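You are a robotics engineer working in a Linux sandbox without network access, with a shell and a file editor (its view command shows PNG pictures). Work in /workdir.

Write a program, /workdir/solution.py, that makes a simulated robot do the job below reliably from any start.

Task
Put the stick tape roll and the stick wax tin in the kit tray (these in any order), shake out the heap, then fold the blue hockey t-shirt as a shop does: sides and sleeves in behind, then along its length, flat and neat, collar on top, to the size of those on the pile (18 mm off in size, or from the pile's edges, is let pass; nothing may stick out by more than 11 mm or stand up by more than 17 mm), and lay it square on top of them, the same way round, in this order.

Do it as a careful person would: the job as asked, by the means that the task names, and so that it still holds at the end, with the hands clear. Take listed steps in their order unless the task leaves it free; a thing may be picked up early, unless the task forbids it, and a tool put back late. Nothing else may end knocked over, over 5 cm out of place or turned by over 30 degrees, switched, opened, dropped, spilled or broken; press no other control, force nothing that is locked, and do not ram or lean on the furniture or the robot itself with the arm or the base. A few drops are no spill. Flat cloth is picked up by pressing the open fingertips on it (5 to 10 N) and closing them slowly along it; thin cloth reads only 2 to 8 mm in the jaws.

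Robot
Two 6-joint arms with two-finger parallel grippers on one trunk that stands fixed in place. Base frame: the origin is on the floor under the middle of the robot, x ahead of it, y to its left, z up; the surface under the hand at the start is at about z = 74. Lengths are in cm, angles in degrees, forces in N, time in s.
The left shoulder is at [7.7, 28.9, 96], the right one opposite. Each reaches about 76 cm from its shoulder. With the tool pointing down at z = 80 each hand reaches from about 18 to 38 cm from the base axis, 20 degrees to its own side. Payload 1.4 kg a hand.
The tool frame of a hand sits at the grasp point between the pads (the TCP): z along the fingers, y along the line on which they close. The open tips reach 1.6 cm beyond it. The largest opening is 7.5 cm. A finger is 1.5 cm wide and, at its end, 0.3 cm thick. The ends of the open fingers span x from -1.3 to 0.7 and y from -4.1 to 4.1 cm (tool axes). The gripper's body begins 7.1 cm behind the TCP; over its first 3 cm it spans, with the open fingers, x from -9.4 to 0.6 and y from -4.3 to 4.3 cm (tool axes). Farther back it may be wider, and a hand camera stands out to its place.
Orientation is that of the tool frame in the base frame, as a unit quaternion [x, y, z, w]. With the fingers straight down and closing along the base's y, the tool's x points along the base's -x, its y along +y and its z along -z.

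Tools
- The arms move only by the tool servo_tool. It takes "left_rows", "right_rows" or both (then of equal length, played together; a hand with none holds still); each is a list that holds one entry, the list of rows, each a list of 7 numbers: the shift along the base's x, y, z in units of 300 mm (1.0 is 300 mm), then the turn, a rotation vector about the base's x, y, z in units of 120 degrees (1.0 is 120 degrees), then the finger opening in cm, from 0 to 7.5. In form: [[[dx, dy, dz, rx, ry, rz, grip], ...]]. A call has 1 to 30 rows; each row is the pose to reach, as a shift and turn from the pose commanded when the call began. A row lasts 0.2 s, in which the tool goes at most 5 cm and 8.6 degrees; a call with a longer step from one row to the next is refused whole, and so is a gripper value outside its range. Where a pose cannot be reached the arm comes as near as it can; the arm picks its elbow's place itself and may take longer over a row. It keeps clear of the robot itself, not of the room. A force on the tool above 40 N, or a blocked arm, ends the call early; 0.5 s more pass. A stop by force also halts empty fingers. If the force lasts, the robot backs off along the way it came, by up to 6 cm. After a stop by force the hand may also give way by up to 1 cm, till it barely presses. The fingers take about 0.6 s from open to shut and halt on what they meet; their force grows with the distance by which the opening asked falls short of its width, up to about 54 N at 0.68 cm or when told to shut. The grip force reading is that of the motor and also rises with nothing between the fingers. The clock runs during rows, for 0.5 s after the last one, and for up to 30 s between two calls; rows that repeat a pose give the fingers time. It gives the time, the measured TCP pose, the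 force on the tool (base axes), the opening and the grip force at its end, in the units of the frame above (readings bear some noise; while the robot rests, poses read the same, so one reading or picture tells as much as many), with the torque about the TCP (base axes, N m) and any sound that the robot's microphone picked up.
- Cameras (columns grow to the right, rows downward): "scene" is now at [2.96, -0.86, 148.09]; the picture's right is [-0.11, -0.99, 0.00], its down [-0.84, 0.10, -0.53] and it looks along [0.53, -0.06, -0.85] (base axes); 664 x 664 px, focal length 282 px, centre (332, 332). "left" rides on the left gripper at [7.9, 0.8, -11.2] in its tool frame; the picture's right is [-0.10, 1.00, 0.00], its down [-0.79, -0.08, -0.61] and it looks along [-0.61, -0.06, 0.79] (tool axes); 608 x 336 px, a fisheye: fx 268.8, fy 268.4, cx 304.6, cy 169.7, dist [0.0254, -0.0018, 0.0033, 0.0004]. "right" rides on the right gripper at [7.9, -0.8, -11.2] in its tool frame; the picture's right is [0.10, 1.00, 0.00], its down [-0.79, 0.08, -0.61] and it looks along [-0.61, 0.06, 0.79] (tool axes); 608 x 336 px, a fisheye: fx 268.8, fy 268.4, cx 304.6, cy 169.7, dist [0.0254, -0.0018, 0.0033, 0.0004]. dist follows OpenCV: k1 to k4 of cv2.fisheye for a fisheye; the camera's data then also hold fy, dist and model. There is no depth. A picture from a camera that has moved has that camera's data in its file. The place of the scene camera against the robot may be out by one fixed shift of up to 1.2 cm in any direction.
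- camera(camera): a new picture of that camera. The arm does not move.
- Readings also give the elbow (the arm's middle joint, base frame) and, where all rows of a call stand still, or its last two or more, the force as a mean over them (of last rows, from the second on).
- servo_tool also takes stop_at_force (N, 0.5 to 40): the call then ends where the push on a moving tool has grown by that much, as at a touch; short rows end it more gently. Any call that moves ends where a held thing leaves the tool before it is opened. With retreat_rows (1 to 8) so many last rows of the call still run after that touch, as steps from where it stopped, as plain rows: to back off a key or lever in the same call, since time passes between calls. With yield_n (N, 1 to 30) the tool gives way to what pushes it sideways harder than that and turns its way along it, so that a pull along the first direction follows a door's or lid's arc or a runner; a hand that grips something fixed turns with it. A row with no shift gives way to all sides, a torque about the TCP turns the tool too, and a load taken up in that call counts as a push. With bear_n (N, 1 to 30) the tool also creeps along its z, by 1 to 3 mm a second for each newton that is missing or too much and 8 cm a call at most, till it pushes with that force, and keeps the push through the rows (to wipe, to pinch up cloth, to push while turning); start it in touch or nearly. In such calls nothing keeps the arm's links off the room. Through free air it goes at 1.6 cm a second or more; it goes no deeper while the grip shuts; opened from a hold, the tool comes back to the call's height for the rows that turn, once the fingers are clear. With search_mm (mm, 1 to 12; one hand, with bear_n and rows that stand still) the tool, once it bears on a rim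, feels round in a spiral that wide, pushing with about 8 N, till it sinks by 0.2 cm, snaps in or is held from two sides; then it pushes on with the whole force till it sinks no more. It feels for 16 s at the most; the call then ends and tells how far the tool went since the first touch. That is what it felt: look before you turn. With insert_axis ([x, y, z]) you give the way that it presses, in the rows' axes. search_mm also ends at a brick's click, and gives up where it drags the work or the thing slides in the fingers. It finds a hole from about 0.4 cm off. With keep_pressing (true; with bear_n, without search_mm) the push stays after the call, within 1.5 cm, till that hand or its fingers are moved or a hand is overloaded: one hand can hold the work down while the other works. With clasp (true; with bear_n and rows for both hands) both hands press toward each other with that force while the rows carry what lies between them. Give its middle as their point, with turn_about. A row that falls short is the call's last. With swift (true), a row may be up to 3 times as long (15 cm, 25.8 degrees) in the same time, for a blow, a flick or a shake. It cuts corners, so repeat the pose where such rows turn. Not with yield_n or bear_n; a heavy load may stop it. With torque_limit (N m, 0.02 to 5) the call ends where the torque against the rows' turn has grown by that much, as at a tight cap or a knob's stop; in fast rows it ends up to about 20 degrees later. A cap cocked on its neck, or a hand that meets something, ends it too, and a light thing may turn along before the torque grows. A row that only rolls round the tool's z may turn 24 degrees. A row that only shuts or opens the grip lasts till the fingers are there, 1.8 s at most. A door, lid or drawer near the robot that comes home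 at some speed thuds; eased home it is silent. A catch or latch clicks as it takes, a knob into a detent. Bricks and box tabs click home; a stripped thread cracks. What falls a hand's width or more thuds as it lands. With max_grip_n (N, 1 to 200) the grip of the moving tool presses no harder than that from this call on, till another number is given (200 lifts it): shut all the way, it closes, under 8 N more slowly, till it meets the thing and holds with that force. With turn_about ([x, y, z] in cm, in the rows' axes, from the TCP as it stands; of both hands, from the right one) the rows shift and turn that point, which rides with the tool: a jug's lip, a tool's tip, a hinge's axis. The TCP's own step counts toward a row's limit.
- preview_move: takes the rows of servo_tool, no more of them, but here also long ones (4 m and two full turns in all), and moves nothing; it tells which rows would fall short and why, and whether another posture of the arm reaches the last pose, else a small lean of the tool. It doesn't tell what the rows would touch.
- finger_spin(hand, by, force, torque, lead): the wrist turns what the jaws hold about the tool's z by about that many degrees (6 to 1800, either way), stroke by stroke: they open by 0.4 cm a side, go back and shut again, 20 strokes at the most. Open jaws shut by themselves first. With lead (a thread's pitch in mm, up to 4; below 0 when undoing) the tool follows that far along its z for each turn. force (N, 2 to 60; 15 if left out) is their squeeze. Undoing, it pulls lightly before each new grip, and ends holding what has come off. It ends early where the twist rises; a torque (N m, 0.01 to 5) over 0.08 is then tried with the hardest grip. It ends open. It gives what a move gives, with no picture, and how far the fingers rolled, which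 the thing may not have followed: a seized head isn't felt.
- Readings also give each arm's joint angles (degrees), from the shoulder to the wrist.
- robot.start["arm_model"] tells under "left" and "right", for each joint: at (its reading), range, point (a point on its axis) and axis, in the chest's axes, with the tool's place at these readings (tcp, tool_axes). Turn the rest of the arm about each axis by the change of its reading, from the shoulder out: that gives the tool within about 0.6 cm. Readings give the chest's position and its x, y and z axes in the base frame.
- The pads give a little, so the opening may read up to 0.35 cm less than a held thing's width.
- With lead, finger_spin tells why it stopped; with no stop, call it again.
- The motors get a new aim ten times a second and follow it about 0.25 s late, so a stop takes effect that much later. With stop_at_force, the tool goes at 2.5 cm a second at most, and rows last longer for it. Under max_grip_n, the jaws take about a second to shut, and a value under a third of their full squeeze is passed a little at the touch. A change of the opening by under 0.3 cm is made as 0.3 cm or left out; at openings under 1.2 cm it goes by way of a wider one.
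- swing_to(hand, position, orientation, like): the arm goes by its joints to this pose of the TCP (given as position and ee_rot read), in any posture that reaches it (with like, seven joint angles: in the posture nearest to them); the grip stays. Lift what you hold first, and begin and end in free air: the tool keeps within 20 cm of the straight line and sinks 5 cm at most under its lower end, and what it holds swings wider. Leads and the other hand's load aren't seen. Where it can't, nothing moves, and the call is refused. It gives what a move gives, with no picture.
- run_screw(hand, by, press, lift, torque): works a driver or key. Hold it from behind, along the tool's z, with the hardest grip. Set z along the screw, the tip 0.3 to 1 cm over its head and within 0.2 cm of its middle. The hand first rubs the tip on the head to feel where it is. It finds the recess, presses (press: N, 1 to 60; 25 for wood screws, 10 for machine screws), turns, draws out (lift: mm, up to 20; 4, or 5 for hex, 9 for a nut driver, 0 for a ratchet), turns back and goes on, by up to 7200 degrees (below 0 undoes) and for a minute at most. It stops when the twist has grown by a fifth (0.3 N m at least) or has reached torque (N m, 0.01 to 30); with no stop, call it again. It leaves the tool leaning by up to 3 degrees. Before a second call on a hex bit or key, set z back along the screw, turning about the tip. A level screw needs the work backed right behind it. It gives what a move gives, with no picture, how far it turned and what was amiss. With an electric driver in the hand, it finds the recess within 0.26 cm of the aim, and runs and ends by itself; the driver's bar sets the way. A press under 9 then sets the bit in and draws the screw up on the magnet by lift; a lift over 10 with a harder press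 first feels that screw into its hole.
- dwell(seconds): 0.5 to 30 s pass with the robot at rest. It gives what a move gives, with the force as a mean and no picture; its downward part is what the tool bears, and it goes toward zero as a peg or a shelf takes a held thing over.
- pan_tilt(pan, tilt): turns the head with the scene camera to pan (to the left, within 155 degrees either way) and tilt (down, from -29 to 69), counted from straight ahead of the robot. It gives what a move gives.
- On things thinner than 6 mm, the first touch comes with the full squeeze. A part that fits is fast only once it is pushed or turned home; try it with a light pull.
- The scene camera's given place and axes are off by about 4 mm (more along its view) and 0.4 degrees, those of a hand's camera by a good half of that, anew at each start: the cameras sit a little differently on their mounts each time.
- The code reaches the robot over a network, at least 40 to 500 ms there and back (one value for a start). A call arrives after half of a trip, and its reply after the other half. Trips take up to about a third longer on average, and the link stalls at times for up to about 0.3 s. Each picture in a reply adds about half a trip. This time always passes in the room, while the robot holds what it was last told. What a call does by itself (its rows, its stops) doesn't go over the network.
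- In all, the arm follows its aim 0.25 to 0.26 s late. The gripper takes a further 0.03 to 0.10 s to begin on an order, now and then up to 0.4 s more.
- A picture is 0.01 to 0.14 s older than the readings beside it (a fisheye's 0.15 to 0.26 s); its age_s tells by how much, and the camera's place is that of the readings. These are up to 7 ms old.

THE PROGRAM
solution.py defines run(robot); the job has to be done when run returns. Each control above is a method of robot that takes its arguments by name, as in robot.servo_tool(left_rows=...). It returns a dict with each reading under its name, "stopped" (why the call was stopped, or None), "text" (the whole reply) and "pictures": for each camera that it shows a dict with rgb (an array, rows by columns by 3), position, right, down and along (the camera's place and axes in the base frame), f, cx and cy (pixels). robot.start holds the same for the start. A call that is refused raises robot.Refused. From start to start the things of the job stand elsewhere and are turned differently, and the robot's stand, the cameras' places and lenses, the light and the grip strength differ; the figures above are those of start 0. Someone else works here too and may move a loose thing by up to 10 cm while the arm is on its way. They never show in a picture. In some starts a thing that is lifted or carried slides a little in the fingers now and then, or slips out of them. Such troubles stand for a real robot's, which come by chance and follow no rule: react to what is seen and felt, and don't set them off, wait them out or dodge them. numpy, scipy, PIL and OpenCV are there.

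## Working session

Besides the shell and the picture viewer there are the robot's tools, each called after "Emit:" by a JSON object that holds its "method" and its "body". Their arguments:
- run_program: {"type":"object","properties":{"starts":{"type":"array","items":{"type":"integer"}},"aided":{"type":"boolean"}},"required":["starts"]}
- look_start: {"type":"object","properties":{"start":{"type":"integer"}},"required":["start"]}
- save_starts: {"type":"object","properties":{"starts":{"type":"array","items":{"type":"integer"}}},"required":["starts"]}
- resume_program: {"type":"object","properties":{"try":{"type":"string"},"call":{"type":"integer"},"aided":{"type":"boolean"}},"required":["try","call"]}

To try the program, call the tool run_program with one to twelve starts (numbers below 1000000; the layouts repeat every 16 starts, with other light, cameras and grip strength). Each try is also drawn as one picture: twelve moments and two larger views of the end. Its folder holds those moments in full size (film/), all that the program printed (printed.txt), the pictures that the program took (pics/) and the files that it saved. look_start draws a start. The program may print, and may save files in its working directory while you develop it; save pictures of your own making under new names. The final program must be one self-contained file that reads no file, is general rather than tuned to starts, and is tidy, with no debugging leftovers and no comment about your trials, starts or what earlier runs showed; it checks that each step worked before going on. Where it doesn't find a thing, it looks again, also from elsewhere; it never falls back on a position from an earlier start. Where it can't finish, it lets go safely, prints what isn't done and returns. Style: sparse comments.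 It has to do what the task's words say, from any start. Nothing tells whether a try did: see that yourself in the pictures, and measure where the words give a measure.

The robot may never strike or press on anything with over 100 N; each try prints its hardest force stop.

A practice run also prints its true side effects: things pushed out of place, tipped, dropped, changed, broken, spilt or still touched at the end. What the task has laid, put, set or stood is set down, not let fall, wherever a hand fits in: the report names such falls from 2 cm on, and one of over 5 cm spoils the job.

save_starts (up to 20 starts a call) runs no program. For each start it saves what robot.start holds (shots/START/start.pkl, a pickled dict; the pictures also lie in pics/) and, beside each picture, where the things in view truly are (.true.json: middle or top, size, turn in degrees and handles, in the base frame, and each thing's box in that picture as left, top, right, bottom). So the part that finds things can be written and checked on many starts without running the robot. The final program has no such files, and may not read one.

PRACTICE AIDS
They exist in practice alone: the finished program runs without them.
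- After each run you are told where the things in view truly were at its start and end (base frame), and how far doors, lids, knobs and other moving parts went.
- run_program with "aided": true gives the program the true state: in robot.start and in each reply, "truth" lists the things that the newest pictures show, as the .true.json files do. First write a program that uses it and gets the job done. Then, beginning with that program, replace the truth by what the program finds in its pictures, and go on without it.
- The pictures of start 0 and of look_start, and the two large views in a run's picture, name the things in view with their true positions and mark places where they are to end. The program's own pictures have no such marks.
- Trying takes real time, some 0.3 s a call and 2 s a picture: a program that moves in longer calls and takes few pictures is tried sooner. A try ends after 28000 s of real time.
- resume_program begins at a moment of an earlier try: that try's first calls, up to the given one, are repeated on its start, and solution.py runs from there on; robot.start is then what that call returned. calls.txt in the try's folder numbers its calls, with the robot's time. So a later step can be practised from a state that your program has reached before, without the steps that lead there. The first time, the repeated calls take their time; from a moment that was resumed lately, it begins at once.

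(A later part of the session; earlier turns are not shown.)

```bash
cd /workdir/dev; cat vis.py
```

```text
# ---------------------------------------------------------------- seeing

RES = 0.25
BOX = (8.0, 100.0, -110.0, 60.0)
GRID = np.stack(np.broadcast_arrays(np.arange(BOX[1], BOX[0], -RES)[:, None], np.arange(BOX[3], BOX[2], -RES)[None, :]), -1)
RING = dirv(np.arange(0, 360, 15))
FINGER = ((1.7, (-1.4, 0.6), (-0.25, 0.5)), (-4.5, (-5.5, 0.7), (-0.3, 2.2)), (-7.1, (-7.0, 0.7), (-0.3, 2.2)))


def to_cell(p):
    p = np.asarray(p, float)
    return np.stack([(BOX[3] - p[..., 1]) / RES, (BOX[1] - p[..., 0]) / RES], -1)


def to_base(c):
    c = np.asarray(c, float)
    return np.stack([BOX[1] - c[..., 1] * RES, BOX[3] - c[..., 0] * RES], -1)


def sample(img, uv, border=0):
    uv = np.asarray(uv, np.float32)
    flat = uv.reshape(-1, uv.shape[-2], 2)
    out = cv2.remap(img.astype(np.float32), flat[..., 0].copy(), flat[..., 1].copy(), cv2.INTER_LINEAR, borderValue=border)
    return out.reshape(uv.shape[:-1] + img.shape[2:])


def disc(r):
    return cv2.getStructuringElement(cv2.MORPH_ELLIPSE, (2 * r + 1, 2 * r + 1))


def grown(mask, r):
    return (cv2.dilate if r > 0 else cv2.erode)(mask.astype(np.uint8), disc(abs(r))) > 0


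def closed(mask, r):
    return grown(grown(mask, r), -r)


def opened(mask, r):
    return grown(grown(mask, -r), r)


def blobs(mask):
    n, labels, stats, _ = cv2.connectedComponentsWithStats(mask.astype(np.uint8))
    return [labels == i for i in sorted(range(1, n), key=lambda i: -stats[i, 4])[:12]]


def contours(mask):
    return cv2.findContours(mask.astype(np.uint8), cv2.RETR_EXTERNAL, cv2.CHAIN_APPROX_NONE)[0]


def filled(mask):
    return cv2.drawContours(np.zeros(mask.shape, np.uint8), contours(mask), -1, 1, -1) > 0


def area(mask):
    return float(mask.sum()) * RES ** 2


def outside_by(mask):
    """Distance of each cell from the mask's outline in cm, below 0 within it."""
    far = [cv2.distanceTransform(m.astype(np.uint8), cv2.DIST_L2, 5) for m in (~mask, mask)]
    return (far[0] - far[1] + mask - 0.5) * RES


class View:
    """A picture, its colours taken relative to the table's and sorted into the things of the job."""

    def __init__(self, pic, arms=None, fingers=None, white=None):
        self.pic = pic
        img = cv2.GaussianBlur(pic['rgb'].astype(np.float32), (0, 0), 0.7)
        hidden = self.behind_fingers(*fingers) if fingers else self.behind_arms(arms or {})
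        top = sample(img * ~hidden[..., None], self.pixel(xyz(GRID[60:280:4, ::4], TABLE))).reshape(-1, 3)
        pale = top[(top.min(1) > 0.62 * top.max(1)) & (top.max(1) > 70)]
        if len(pale) > 60:
            white = np.median(pale[pale.sum(1) >= np.percentile(pale.sum(1), 40)], axis=0)
        self.white = np.full(3, 180.0) if white is None else white
        self.colour = img / self.white.astype(np.float32)
        r, g, b = np.moveaxis(self.colour, -1, 0)
        hi, lo = self.colour.max(-1), self.colour.min(-1)
        self.masks = {
            'blue': (b > 1.5 * r + 0.02) & (b > 1.27 * g),
            'teal': (g > 1.08 * r + 0.06) & (b < 1.2 * g) & (b > 0.7 * g) & ~hidden,
            'yellow': (b < 0.55 * g) & (g > 0.62 * r) & (r > 0.45),
            'red': (r > 1.7 * g + 0.03) & (r > 1.7 * b),
            'dark': (hi < 0.45) & (b < 1.35 * r + 0.02) & (r < 1.7 * g + 0.03) & ~hidden,
            'pale': (lo > 0.55) & (lo > 0.78 * hi) & ~hidden,
            'seen': ~hidden}
        if fingers:
            self.masks['seen'] &= ~grown(opened(self.masks['dark'], 6), 4)

    def pixel(self, P):
        pic = self.pic
        x, y, z = ((np.asarray(P, float) - pic['position']) @ pic[axis] for axis in ('right', 'down', 'along'))
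        scale = 1 / np.maximum(z, 1.0)
        if pic.get('model') == 'fisheye':
            r = np.maximum(np.hypot(x, y), 1e-9)
            t = np.arctan2(r, z)
            scale = t * (1 + sum(k * t ** (2 * i + 2) for i, k in enumerate(pic['dist']))) / r
        return np.stack([pic['cx'] + pic['f'] * x * scale, pic['cy'] + pic.get('fy', pic['f']) * y * scale], -1) - 0.5

    def covered(self, corners):
        out = np.zeros(self.pic['rgb'].shape[:2], np.uint8)
        return cv2.fillConvexPoly(out, cv2.convexHull(np.round(self.pixel(corners)).astype(np.int32)), 1) > 0

    def behind_arms(self, arms):
        out = np.zeros(self.pic['rgb'].shape[:2], bool)
        for hand, pose in arms.items():
            balls = []
            for centre, r in zip(skeleton(hand, *pose), np.minimum(GIRTH, 5.0) + 1.0):
                across = unit(np.cross(centre - self.pic['position'], self.pic['down']))
                balls.append(centre + r * RING @ [across, unit(np.cross(centre - self.pic['position'], across))])
            for i, j in ((0, 1), (1, 4), (10, 4), (4, 5), (5, 6), (6, 8), (6, 9)):
                out |= self.covered(np.concatenate([balls[i], balls[j]]))
        return out

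    def behind_fingers(self, p, R, opening):
        body = [(x, y, z) for x, z in ((-9.4, -6.8), (0.8, -6.8), (0.8, -12.0)) for y in np.linspace(-5, 5, 7)]
        out = self.covered(p + np.array(body) @ R.T)
        for s in (-1, 1):
            finger = [(x, s * (opening / 2 + t), z) for z, xs, ts in FINGER for x in xs for t in ts]
            out |= self.covered(p + np.array(finger) @ R.T)
        v, u = np.indices(out.shape)
        return out | (np.hypot(u - self.pic['cx'], v - self.pic['cy']) > 1.08 * self.pic['f'])

    def plan(self, name, z=TABLE):
        """A mask seen from above, for things at the height z."""
        return sample(self.masks[name], self.pixel(xyz(GRID, z))) > 0.5

    def cloth(self, height=0.6):
        parts = blobs(opened(self.plan('blue', TABLE + height), 1))
        if not parts or area(parts[0]) < 30:
            raise Trouble('the blue t-shirt is not in view')
        return filled(parts[0])

    def fit_solid(self, inside, shape, start, spread, outside=None):
        """Moves a convex solid, shape(parameters) -> corners, till its silhouette covers the inside pixels best."""
        gain = inside.astype(np.float32) - (self.masks['pale'] & ~inside if outside is None else outside)

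        def silhouette(q):
            return cv2.convexHull(self.pixel(shape(q)).astype(np.float32))[:, 0]

        def score(q):
            hull = silhouette(q)
            lo = np.clip(np.floor(hull.min(0)).astype(int) - 1, 0, gain.shape[::-1])
            hi = np.clip(np.ceil(hull.max(0)).astype(int) + 2, 0, gain.shape[::-1])
            if min(hi - lo) < 2:
                return -1e9
            m = np.zeros((hi - lo)[::-1] * 3, np.uint8)
            cv2.fillConvexPoly(m, np.round(((hull - lo) * 3 + 1) * 16).astype(np.int32), 255, shift=4)
            m = cv2.resize(m, None, fx=1 / 3, fy=1 / 3, interpolation=cv2.INTER_AREA)
            return float((m * gain[lo[1]:hi[1], lo[0]:hi[0]]).sum()) / 255

        q, best = climb(score, start, spread)
        return q, best / max(cv2.contourArea(silhouette(q)), 1.0)


ROUND = {'tape roll': ('dark', 5.7), 'wax tin': ('teal', 5.0)}
ROUND_TOP = TABLE + 2.5
TRAY = (18.0, 13.0)
PILE = (23.4, 20.4)
PILE_TOP = 4.1


def box_corners(F, size, heights):
    return np.array([F(a * size[0] / 2, b * size[1] / 2, h) for a in (-1, 1) for b in (-1, 1) for h in heights])


def distance_to_box(F, size, p):
    d = np.abs(F.local(p)) - np.array(size) / 2
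    return norm(np.maximum(d, 0)) + np.minimum(d.max(-1), 0)


def find_round(view, name, where):
    colour, size = ROUND[name]
    heights = (ROUND_TOP - 0.8 if colour == 'teal' else TABLE, ROUND_TOP)
    mask = view.plan(colour, ROUND_TOP - 0.6) & where

    def solid(q, extra=0.0):
        return np.concatenate([xyz(q + RING * (size / 2 + extra), z) for z in heights])

    found = []
    for m in blobs(opened(filled(closed(mask, 4)), 2)):
        if 0.3 < area(m) / (math.pi * size ** 2 / 4) < 4:
            inside = filled(closed(view.masks[colour] & view.covered(solid(GRID[m].mean(0), 3.0)), 3))
            q, cover = view.fit_solid(inside, solid, GRID[m].mean(0), (0.5, 0.5))
            around = inside[view.covered(solid(q, 2.0)) & ~view.covered(solid(q, 0.8))]
            found.append((cover - around.sum() / max(len(around), 1), tuple(q)))
    if found and max(found)[0] > 0.45:
        return np.array(max(found)[1])
    return find_rim(view, where, size / 2) if colour == 'teal' else None


def find_rim(view, where, radius):
    """A tin that lies on its lid shows only an arc of the lid's colour."""
    for part in blobs(view.plan('teal', TABLE + 0.5) & where)[:1]:
        arc = GRID[part]
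        start = arc.mean(0) + 0.85 * radius * unit(arc.mean(0) - view.pic['position'][:2])
        q, score = climb(lambda q: -np.abs(norm(arc - q) - radius).mean() - 0.03 * norm(q - start) ** 2, start, (0.5, 0.5))
        if score > -0.45 and area(part) > 0.8:
            return q


def find_tray(view, where, near=None):
    mask = view.plan('yellow', TABLE + 2) & where
    if near is not None:
        mask &= norm(GRID - near.o) < 24
    parts = [m for m in blobs(mask) if area(m) > 4]
    if sum(map(area, parts)) < 50:
        return None
    c = np.concatenate([GRID[m] for m in parts if norm(GRID[m].mean(0) - GRID[parts[0]].mean(0)) < 16]).mean(0)
    starts = [(*c, a) for a in range(0, 180, 30)] if near is None else [(*near.o, near.yaw), (*c, near.yaw)]
    fits = [view.fit_solid(view.masks['yellow'], lambda q: box_corners(Frame(q, q[2]), TRAY, (0, 3.5)), s, (1.5, 1.5, 8))
            for s in starts]
    q = max(fits, key=lambda f: f[1])[0]
    return Frame(q, q[2])


def find_pile(view):
    """The middle of the top t-shirt, heading toward its collar: the print is widest at that end."""
    parts = blobs(opened(view.plan('red', TABLE + PILE_TOP), 2))
    if not parts or area(filled(parts[0])) < 300:
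        return None
    top = filled(parts[0])
    corners = cv2.boxPoints(cv2.minAreaRect(GRID[top].astype(np.float32)))
    axes = [Frame(GRID[top].mean(0), heading(corners[1] - corners[0]) + k) for k in (0, 90, 180, 270)]
    motif = GRID[grown(top, -6) & ~view.plan('red', TABLE + PILE_TOP)]
    if len(motif) < 50:
        return None

    def widening(F):
        a, b = F.local(motif).T
        return np.corrcoef(a, np.abs(b - b.mean()))[0, 1] + a.mean() / 5

    F = max(axes, key=widening)
    inside = filled(view.masks['red'] & view.covered(box_corners(F, (30, 30), (0, PILE_TOP))))
    q, _ = view.fit_solid(inside, lambda q: box_corners(Frame(q, q[2]), PILE, (PILE_TOP - 1.5, PILE_TOP - 0.4)),
                          (*F.o, F.yaw), (0.6, 0.6, 3))
    return Frame(q, wrap(q[2]))


def find_table(view):
    """x just within the table's front edge, and y of its left end."""
    top, x, y = view.plan('pale') | view.plan('blue'), GRID[:, 0, 0], GRID[0, :, 1]
    edge = x[np.argmax((top[:, np.abs(y + 7) < 20].mean(1) < 0.3) & (x < 40))] + 1.0
    return float(edge), float(y[np.argmax(top[(x > edge + 2) & (x < 80)].mean(0) > 0.4)])


HALF_SHIRT = np.array([(0, 18.25), (29.3, 18.2), (28, 21.8), (38.6, 27.4), (45.2, 14.8), (49.7, 5.7)])
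SHIRT = np.concatenate([HALF_SHIRT, [(48.4, 0)], HALF_SHIRT[::-1] * [1, -1]])
MIDDLE = 24.8


def drawn(polygon):
    cells = np.round(to_cell(polygon) * 16).astype(np.int32)
    return cv2.fillPoly(np.zeros(GRID.shape[:2], np.uint8), [cells], 1, shift=4) > 0


def outline_fit(mask, rim, starts, seen=True, stay=0.0):
    """Lays the points rim, given in a frame, on the mask's outline. Returns that frame and their mean distance."""
    field, middle = np.where(seen, outside_by(mask), 0.4), rim.mean(0)
    starts = [np.array([*F(*middle), F.yaw]) for F in starts]

    def misfit(q):
        return np.abs(sample(field, to_cell(Frame(q, q[2])(*(rim - middle).T)), 9)).mean()

    first = min(starts, key=misfit)
    q, _ = climb(lambda q: -misfit(q) - stay * norm((q - first) * [1, 1, 0.2]) ** 2, first, (1, 1, 4))
    return Frame(Frame(q, q[2])(*-middle), q[2]), float(misfit(q))


def fit_shirt(mask, folded=0, near=None, seen=True):
    """The frame at the middle of the hem, heading toward the collar, and the misfit.

    folded names the side that is turned in: 1 for the left, -1 for the right."""
    rim, centre = through([*SHIRT, SHIRT[0]], 1.0), GRID[mask].mean(0)
    yaws = range(-180, 180, 10) if near is None else near + np.arange(-20, 21, 5)
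    return outline_fit(mask, rim[folded * rim[:, 1] < 7], [Frame(Frame(centre, a)(-MIDDLE, 4 * folded), a) for a in yaws], seen)


def fit_part(mask, F, near):
    """The t-shirt's frame as the stretch of its outline round the point near has it."""
    rim = through([*SHIRT, SHIRT[0]], 0.7)
    return outline_fit(mask, rim[norm(rim - near) < 10], [F], stay=0.01)[0]


def fit_yoke(mask, guess, s, seen=True):
    """The t-shirt's frame as the outline from one shoulder to the far cuff on the side s has it, and the misfit."""
    rim = through([*SHIRT, SHIRT[0]], 0.7)
    rim = rim[(rim[:, 0] > 34) & (s * rim[:, 1] > -15)]
    starts = [Frame(Frame(guess(44 + a, b), guess.yaw + turn)(-44, 0), guess.yaw + turn)
              for a in range(-6, 7, 2) for b in range(-6, 7, 2) for turn in range(-18, 19, 6)]
    return outline_fit(mask, rim, starts, seen)


def corners_of(mask):
    """Where the outline juts out, the sharpest first."""
    rim = max(contours(mask), key=len)[:, 0]
    share = cv2.GaussianBlur(mask.astype(np.float32), (0, 0), 1.8 / RES)[rim[:, 1], rim[:, 0]]
    rim, found = to_base(rim), []
    for i in np.argsort(share):
        if share[i] < 0.44 and share[i] <= share[norm(rim - rim[i]) < 2].min() and all(norm(rim[i] - p) > 3 for p in found):
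            found.append(rim[i])
    return found


def inward_at(mask, p):
    return unit(GRID[mask & (norm(GRID - p) < 5)].mean(0) - p)


def print_area(view, mask, height=0.6):
    return area(grown(mask, -3) & ~view.plan('blue', TABLE + height) & view.plan('seen', TABLE + height))


def oblong(points, yaw):
    """The frame at the middle of the near end, the length, and the two sides' offsets at nine stations."""
    for _ in range(3):
        F = Frame(points.mean(0), yaw)
        a, b = F.local(points).T
        lo, hi = np.percentile(a, [1, 99])
        stations = lo + (hi - lo) * np.linspace(0.1, 0.9, 9)
        sides = np.array([np.percentile(b[np.argsort(np.abs(a - t))[:300]], [0, 100]) for t in stations])
        slope, mid = np.polyfit(stations, sides.mean(1), 1)
        yaw += math.degrees(math.atan(slope))
    lanes = mid + np.linspace(-0.4, 0.4, 9) * np.median(np.diff(sides))
    lo, hi = np.median([np.percentile(a[np.argsort(np.abs(b - t))[:400]], [0, 100]) for t in lanes], 0)
    return Frame(F(lo, mid), yaw), hi - lo, sides - mid


def cloth_ends(view, starts, way, height, far):
    """How far the cloth goes from each start along the direction way; nan where its outline is not in view."""
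    out = np.arange(-4, far, 0.1)
    uv = view.pixel(xyz(starts[:, None] + out[:, None] * way, TABLE + height))
    blue, seen = (sample(view.masks[name], uv) > 0.5 for name in ('blue', 'seen'))
    ends = len(out) - np.argmax(blue[:, ::-1], 1)
    return np.array([out[i] if 5 < i < len(out) - 6 and row[i - 3:i + 6].all() else np.nan for i, row in zip(ends, seen)])


def middling(values, least=2):
    values = values[~np.isnan(values)]
    return float(np.median(values)) if len(values) >= least else None


def fit_packet(view, guess, size, ground):
    """The middle of the folded t-shirt, which lies over the heights ground(points)."""
    rim = through(np.array([(1, 1), (1, -1), (-1, -1), (-1, 1), (1, 1)]) * np.array(size) / 2, 3.0)

    def solid(q):
        points = Frame(q, q[2])(*rim.T)
        return np.concatenate([xyz(points, TABLE + ground(points) + h) for h in (0.7, 2.4)])

    blue = (opened(view.masks['blue'], 1) & grown(view.covered(solid((*guess.o, guess.yaw))), 20)).astype(np.uint8)
    if not blue.any():
        return guess, 0.0
    hull = cv2.fillConvexPoly(blue, cv2.convexHull(cv2.findNonZero(blue)), 1) > 0
    inside = hull & ~view.masks['red'] | filled(view.masks['blue'])
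    outside = ~inside & (view.masks['seen'] | view.masks['red'])
    q, cover = max((view.fit_solid(inside, solid, (*guess.o, guess.yaw + d), (1.5, 1.5, 5), outside) for d in (-12, 0, 12)),
                   key=lambda f: f[1])
    return Frame(q, q[2]), cover


def shift_of_outline(view, mask, at, guess, height):
    """How far the hand's camera sees the cloth's outline near at from where the mask has it, and the misfit."""
    blue = view.plan('blue', TABLE + height)
    rim = GRID[blue & ~grown(blue, -1) & grown(view.plan('seen', TABLE + height), -2) & grown(opened(~blue, 3), 2)]
    rim = rim[norm(rim - at - guess) < 13]
    if len(rim) < 20:
        return guess, 9.0
    field, weight = outside_by(mask), np.exp(-norm(rim - at - guess) ** 2 / 60)

    def misfit(q):
        moved = Frame(at, q[2])(*((rim - at - q[:2]) * (1 + q[3])).T)
        return float(np.minimum(np.abs(sample(field, to_cell(moved), 9) + RES / 2), 1.5) @ weight / weight.sum())

    def score(q):
        return -misfit(q) - 0.01 * norm(q[:2] - guess) ** 2 - 0.003 * q[2] ** 2 - 10 * q[3] ** 2

    q, _ = max((climb(score, (*(guess + d), 0, 0), (0.5, 0.5, 2, 0.03), 4) for d in (0, *RING[::4] * 1.6)), key=lambda f: f[1])
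    return q[:2], misfit(q)


CORNERS = SHIRT[[0, 3, -4, -1]]


def fit_halves(mask, seen, left, right):
    """Explains the outline of the t-shirt that lies doubled along the line between two hands.

    Returns the misfit, the two held points of the t-shirt, and for each of its corners the place and how far it lies clear."""
    line, rim, field = Frame(left, heading(right - left)), through([*SHIRT, SHIRT[0]], 1.5), outside_by(mask)
    span = norm(right - left)
    outline = to_base(max(contours(mask), key=len)[::6, 0])
    outline = outline[(line.local(outline)[:, 1] > 5) & (sample(grown(seen, -4), to_cell(outline)) > 0.5)]

    def laid(points, held, slack):
        t, h = Frame(held[0], heading(held[1] - held[0])).local(points).T
        length = norm(held[1] - held[0])
        return line(t + (span - length) / 2 + slack[2], np.maximum(np.abs(h) - np.where(h > 0, *slack[:2]), 0)), h

    def misfit(held, slack):
        points = laid(rim, held, slack)[0]
        stray = np.clip(sample(field, to_cell(points)), 0, 6) * (sample(seen, to_cell(points)) > 0.5)
        return float(2 * stray.mean() + np.minimum(norm(outline[:, None] - points).min(1), 6).mean())

    def refined(held, slack):
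        def cost(q):
            return (misfit(q[:4].reshape(2, 2), q[4:]) + 0.02 * norm(q[:4] - held.ravel()) ** 2
                    + 0.01 * norm(q[4:] - [5, 5, 0]) ** 2)

        q, score = climb(lambda q: -cost(q), [*held.ravel(), *slack], [1] * 7, 2)
        return -score, q[:4].reshape(2, 2), q[4:]

    if len(outline) < 12:
        return 9.0, None, []
    pairs = [np.array([p, q]) for p in rim[rim[:, 1] >= 0] for q in rim if 0 < norm(p - q) - span < 7]
    tried = sorted(((held, (lost, lost, 0)) for held in pairs for lost in (3.5, 7)), key=lambda o: misfit(*o))
    cost, held, slack = min((refined(*o) for o in tried[:12]), key=lambda f: f[0], default=(9.0, None, None))
    if held is None:
        return cost, None, []
    points, sides = laid(rim, held, slack)
    corners = []
    for p, h in zip(*laid(CORNERS, held, slack)):
        other = filled(drawn(points[sides * h < 0])) if (sides * h < 0).sum() > 2 else np.zeros_like(mask)
        corners.append((p, min(float(sample(outside_by(other), to_cell(p[None]))[0]), line.local(p)[1] - 3)))
    return cost, held, corners
```

```bash
cd /workdir/dev; cat /tmp/t9.py; cat tow.py; cat show.py all.py lg.sh
```

```text
import os,re
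os.environ['MODS']='lib vis things dbg'
exec(open('/workdir/dev/all.py').read())
ims=[];labs=[]
for st in (5,6,8,13,10):
    txt=open(f'/workdir/runs/024_start{st}/log.txt').read()
    fs=sorted(glob.glob(f'/workdir/runs/024_start{st}/tags/*across_scene.png'))
    for f,m in zip(fs,re.findall(r'ACROSS misfit ([\d.]+) print ([\d.]+) held \[([^\]]*)\] (\[.*\]) hands \[([^\]]*)\] \[([^\]]*)\]',txt)):
        held=np.array(m[2].split(),float).reshape(2,2); corners=eval(m[3])
        at=[next((k for k in range(4) if norm(CORNERS[k]-p)<7),None) for p in held]
        if None in at or abs(at[0]-at[1])!=2: continue
        tiphand=1 if at[0] in (1,2) else -1
        B=np.array(corners[next(k for k in (1,2) if k not in at)][0])
        p=load(f); v=View(p); mask=v.cloth()
        yaw=tiphand*40; s=-tiphand
        guess=Frame(Frame(B,yaw)(-38.6,-s*27.4),yaw)
        F,mis=fit_yoke(mask,guess,s)
        box=(15,75,-40,40); res=0.2
        im=plan_view(p,z=74.4,box=box,res=res)
        def px(P): return np.round(np.stack([(box[3]-P[...,1])/res,(box[1]-P[...,0])/res],-1)).astype(np.int32)
        cv2.polylines(im,[px(F(*SHIRT.T))],True,(0,255,0),1)
        ims.append(im); labs.append(f'{st} {mis:.2f} yaw {F.yaw:.0f} pr {m[1]}')
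sheet(ims,4,'/workdir/v/a.png',labs)


# ---------------------------------------------------------------- onto the pile

STACKED = object()
GYRATION = 77.0


def towing_path(A, start, goal, trail):
    """The hand's places and headings that take the point trailing it from start to goal, each (point, heading)."""
    t = np.linspace(0, 1, 41)
    distance = norm(goal[0] - start[0])

    def roll(q):
        headings = np.interp(t, np.linspace(0, 1, 9), [start[1], *q[1:], goal[1]])
        steps = dirv((headings[1:] + headings[:-1]) / 2) * q[0] / 40
        points = start[0] + np.r_[[[0, 0]], np.cumsum(steps, 0)]
        return points + trail * dirv(headings), headings, points

    def residuals(q):
        hand, headings, points = roll(q)
        late = 1 + 2 * np.clip(1.5 - (1 - t[1:]) * distance / 16, 0, 1)
        return np.r_[6 * (points[-1] - goal[0]), 2 * beyond(stretch_to('right', hand), 70), 0.15 * (q[0] - distance),
                     0.06 * late * np.diff(headings), beyond(min(A.edge + 8, start[0][0]), points[:, 0])]

    bearing = goal[1] + wrap(heading(goal[0] - start[0]) - goal[1])
    guess = np.interp(np.arange(1, 8), (0, 3, 5, 8), (start[1], bearing, bearing, goal[1]))
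    bounds = ([0, *(guess - 30 - 2 * distance)], [1.6 * distance + 5, *(guess + 30 + 2 * distance)])
    return roll(least_squares(residuals, [distance, *guess], bounds=bounds).x)


def drape(A, points):
    return PILE_TOP * np.clip(1.15 - distance_to_box(A.pile, PILE, points) / 8, 0, 1)


def take_fold(A, view, F, held):
    """Pinches all layers at the point held of the packet's fold."""
    mask = view.cloth(1.2 + float(drape(A, F(*held))))
    pinch(A, 'right', F(*held), F.yaw + 90, -0.3 * dirv(F.yaw + heading(held)), mask, 4.6, 1.2, 0.3, slack=20)


def measure_packet(A, view, mask, F):
    A.park('right', angle=85)
    view = A.scene()
    A.pile = find_pile(view) or A.pile
    mask = view.cloth(1.2)
    F, length, sides = oblong(GRID[mask], F.yaw)
    A.packet = (Frame(F(length / 2, 0), F.yaw), np.array([length, np.median(np.diff(sides))]))
    facts(A, 'packet'); log('PACKET', F.o, F.yaw, A.packet[1], 'print', print_area(view, mask, 2.0), 'pile', A.pile.o, A.pile.yaw, '\n', sides.T)  # DEV
    return stack(A, view, mask, A.packet[0])


def stack(A, view, mask, F):
    """Tows the folded t-shirt by a corner at its fold, so that it swings round and comes to lie on the pile."""
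    pile, size = A.pile, A.packet[1]
    goal = Frame(pile(-0.4, 0), pile.yaw + 1.6)
    held = (1.7, 3.0) - size / 2
    reach, slant = norm(held), heading(held)
    trail = reach + GYRATION / reach

    def trailing(P, lead=0.0):
        return P(*held) - trail * dirv(P.yaw + slant - lead), P.yaw + slant - lead

    def cost(back):
        P = Frame(F(-back, 0), F.yaw)
        hand, headings, _ = towing_path(A, trailing(P), trailing(goal, 3.5), trail)
        swept = [box_corners(Frame(p - reach * dirv(a), a - slant), size, [0]) for p, a in zip(hand[:20], headings)]
        hit = beyond(2.0, distance_to_box(A.tray, TRAY, np.concatenate(swept)).min()) if A.tray else 0
        return strain('right', P(*held), 0, P.yaw + slant) + 6 * hit + 0.2 * back + 6 * (back > 0) + crowding((A.tray, pile), P(*held), 8)

    back = min((0, *range(6, 40, 4)), key=cost) if abs(wrap(F.yaw - 180)) < 40 else 0
    log('back', back, [round(cost(b)) for b in (0, *range(6, 40, 4))])  # DEV
    if back:
        A.packet = None
        slide(A, F(-2, 0), F(-2 - back, 0))
        return F
    take_fold(A, view, F, held)
    twist = wrap(yaw_of(A.cmd['right'][1]) - F.yaw - slant)

    def ground(points):
        return np.maximum(drape(A, points), A.felt_tip('right')[2] - TABLE - 1.2 - 0.4 * norm(points - F(*held)))

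    for stop in (32, 15, 7, 0):
        hand, headings, points = towing_path(A, trailing(F), trailing(goal, 3.5), trail)
        left = np.linspace(1, 0, len(points)) * norm(np.diff(points, axis=0)).sum()
        n = max(int((left >= stop).sum()), 2)
        hand += A.tip('right')[:2] - hand[0]
        hand = base_of('right') + (hand - base_of('right')) * np.minimum(1, 71 / stretch_to('right', hand))[:, None]
        lift = np.clip(np.maximum((14 - distance_to_box(pile, PILE, hand)) / 9, (stretch_to('right', hand) - 56) / 10), 0, 1)
        z = TABLE + A.floor['right'] + 1.8 + lift * np.interp(left, (3, 14), (PILE_TOP, 5.5))
        way = through(np.c_[hand, z, headings / 20][:n], 3.0)
        A.play({'right': [(*tip_pose('right', p[:3], facing_within('right', p, 20 * p[3] + twist), 3), 0) for p in way]})
        check_hold(A, ['right'])
        F = guess = Frame(points[n - 1] + (trail - reach) * dirv(headings[n - 1]), headings[n - 1] - slant)
        seen, cover = fit_packet(A.scene(), guess, size, ground)
        F = seen if cover > 0.6 and abs(seen.yaw - guess.yaw) < 35 else guess
        A.packet = (F, size)
        facts(A, 'tow'); state(A, 'right', 'tow'); log('TOW', stop, 'guess', goal.local(guess.o), guess.yaw - goal.yaw, 'seen', goal.local(F.o), F.yaw - goal.yaw, 'cover', cover)  # DEV
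    for _ in range(2):
        along, across = Frame(F.o, F.yaw + slant).local(goal.o)
        share = (trail - reach) / trail
        swing = (across * share + math.radians(goal.yaw - F.yaw) * trail * 0.35) / (share ** 2 + 0.35)
        shift = Frame((0, 0), F.yaw + slant)(np.clip(along, 0, 3.0), 0.8 * swing)
        if norm(shift) < 0.6 or cover < 0.6:
            break
        nudge(A, {'right': xyz(shift * min(1, 4 / norm(shift)), 0)})
        F, cover = fit_packet(A.scene(), F, size, ground)
        log('TRIM', shift, 'seen', goal.local(F.o), F.yaw - goal.yaw, 'cover', cover)  # DEV
    let_go(A, {'right': (0, 0)}, 3.5)
    A.park('right', angle=85)
    return F


def corner_errors(F, goal, size):
    """For each corner of the packet at F, the way to its place at goal, in F's axes."""
    corners = np.array([(1, 1), (1, -1), (-1, -1), (-1, 1)]) * size / 2
    return corners, F.local(goal(*corners.T)) - corners


def best_tug(A, F, size):
    """Where to pinch the fold and how to move that point, and the error that would be left."""
    corners, errors = corner_errors(F, Frame(A.pile.o, A.pile.yaw + 1.6), size)
    options = [(9.0, None, None)]
    for b in np.linspace(-1, 1, 7) * (size[1] / 2 - 3.0):
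        held = np.array([1.7 - size[0] / 2, b])
        if stance(A, 'right', F(*held), F.yaw + 90, 20)[1] is None:
            continue

        def moves(points, pull):
            return pull + (held[0] * pull[1] - held[1] * pull[0]) / GYRATION * points[..., ::-1] * [-1, 1]

        fit = least_squares(lambda f: np.r_[(moves(corners, f) - errors).ravel(), 6 * beyond(-f @ unit(held), 0)], [0.0, 0.0])
        options.append((float(np.abs(moves(corners, fit.x) - errors).max()), held, moves(held, fit.x)))
    return min(options, key=lambda o: o[0])


def square_up(A, view, mask, F):
    """Tugs at the fold of the t-shirt on the pile where that brings its edges nearer to the pile's."""
    size = A.packet[1]
    error = np.abs(corner_errors(F, Frame(A.pile.o, A.pile.yaw + 1.6), size)[1]).max()
    left, held, move = best_tug(A, F, size)
    facts(A, 'end'); log('END', A.pile.local(F.o), F.yaw - A.pile.yaw - 1.6, 'error', error, 'tug', left, held, move)  # DEV
    if error < OPT.get('square', 1.3) or left > error - 0.5:
        r = radial('right', A.pile.o); side_view(A, A.pile.o, [r], 19, 4.0, 'pile'); side_view(A, A.pile.o, [r - 70, r - 60, r - 50, r - 40], 19, 4.0, 'pile2')  # DEV
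        return STACKED
    take_fold(A, view, F, held)
    move = Frame((0, 0), F.yaw)(*(move + 0.5 * unit(held)))
    raised = A.tip('right') + to_height(A, 'right', PILE_TOP + 1.5)
    carry(A, {'right': ([raised, raised + xyz(move, 0)], A.cmd['right'][1])}, 1.2)
    facts(A, 'tug', True)  # DEV
    let_go(A, {'right': (0, 0)}, 3.5)
    A.park('right', angle=85)
    return F
import sys
exec(open('/workdir/dev/all.py').read())
from util import *
import os
cols=int(sys.argv[1]); ims=[];labs=[]
box=eval(os.environ.get('BOX','(15,85,-65,15)')); res=float(os.environ.get('RES',0.25)); skip=int(os.environ.get('SKIP',1)); only=os.environ.get('ONLY','')
w=int((box[3]-box[2])/res)
for d in sys.argv[2:]:
    fs=[f for f in sorted(glob.glob(d+'/pics/*.png')) if '/000_' not in f and only in f.split('/')[-1]][skip:] if os.path.isdir(d) else [d]
    if 'PICK' in os.environ: fs=[fs[i] for i in eval(os.environ['PICK']) if -len(fs)<=i<len(fs)]
    for f in fs:
        p=load(f)
        if 'scene' in f and 'RAW' in os.environ:
            x0,y0,x1,y1=eval(os.environ['RAW']); im=cv2.resize(p['rgb'][y0:y1,x0:x1],(w,w*(y1-y0)//(x1-x0)),interpolation=cv2.INTER_CUBIC)
        else:
            im=plan_view(p,z=float(os.environ.get('Z',74.3)),box=box,res=res) if 'scene' in f else cv2.resize(p['rgb'],(w,w*336//608),interpolation=cv2.INTER_AREA)
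        ims.append(im); labs.append(f.split('start')[-1].split('/')[0]+' '+f.split('/')[-1][:-4])
    while os.path.isdir(d) and len(ims)%cols and 'FLOW' not in os.environ: ims.append(np.zeros((2,2,3),np.uint8)); labs.append('')
sheet(ims,cols,'/workdir/v/a.png',labs)
import os,sys
sys.path.insert(0,'/workdir/dev')
from util import *
__name__='lib'
for _f in os.environ.get('MODS','lib vis dbg').split():
    exec(compile(open(f'/workdir/dev/{_f}.py').read(),_f+'.py','exec'))
def hand_pose(pic,side):
    """tool pose from the camera's"""
    s=1 if side=='left' else -1
    C=np.array([[-0.10*s,1,0],[-0.79,-0.08*s,-0.61],[-0.61,-0.06*s,0.79]]).T
    U,_,V=np.linalg.svd(C); C=U@V
    R=np.stack([pic['right'],pic['down'],pic['along']],1)@C.T
    return pic['position']-R@np.array([7.9,0.8*s,-11.2]),R
def truth0(i):
    return {t['name']:t for t in json.load(open(f'/workdir/shots/{i%16}/pics/000_scene.true.json'))['things']}
def plan_view(pic, z=TABLE, box=(10, 100, -105, 55), res=0.2):
    xs = np.arange(box[1], box[0], -res); ys = np.arange(box[3], box[2], -res)
    P = np.stack(np.broadcast_arrays(xs[:, None], ys[None, :], np.float64(z)), -1)
    V=View.__new__(View); V.pic=pic
    uv = V.pixel(P).astype(np.float32)
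    return cv2.remap(pic['rgb'], uv[..., 0], uv[..., 1], cv2.INTER_CUBIC)
np.set_printoptions(precision=1,suppress=True,linewidth=180)
PARK={h:(xyz(base_of(h)+28*dirv(80*s),96),tool(80*s)) for h,s in SIDE.items()}
def parked(i): return load(sorted(glob.glob(f'/workdir/runs/00[45]_start{i%16}/pics/*scene.png'))[-1])
#!/bin/bash
# dev/lg.sh RUN pattern starts...
r=$1; pat=$2; shift; shift
for s in "$@"; do echo "== $s $(grep real= /workdir/runs/${r}_start$s/log.txt | tail -1 | grep -oE 't=[0-9.]+ real=[0-9]+')"; grep -E "$pat" /workdir/runs/${r}_start$s/log.txt | sed -E 's/pos \[.*\] cmd.*F/F/; s/ +/ /g; s/([0-9]\.[0-9]{2})[0-9]+/\1/g; s/out of reach, approached as far as the arm can//' | cut -c1-${W:-140}; done
```

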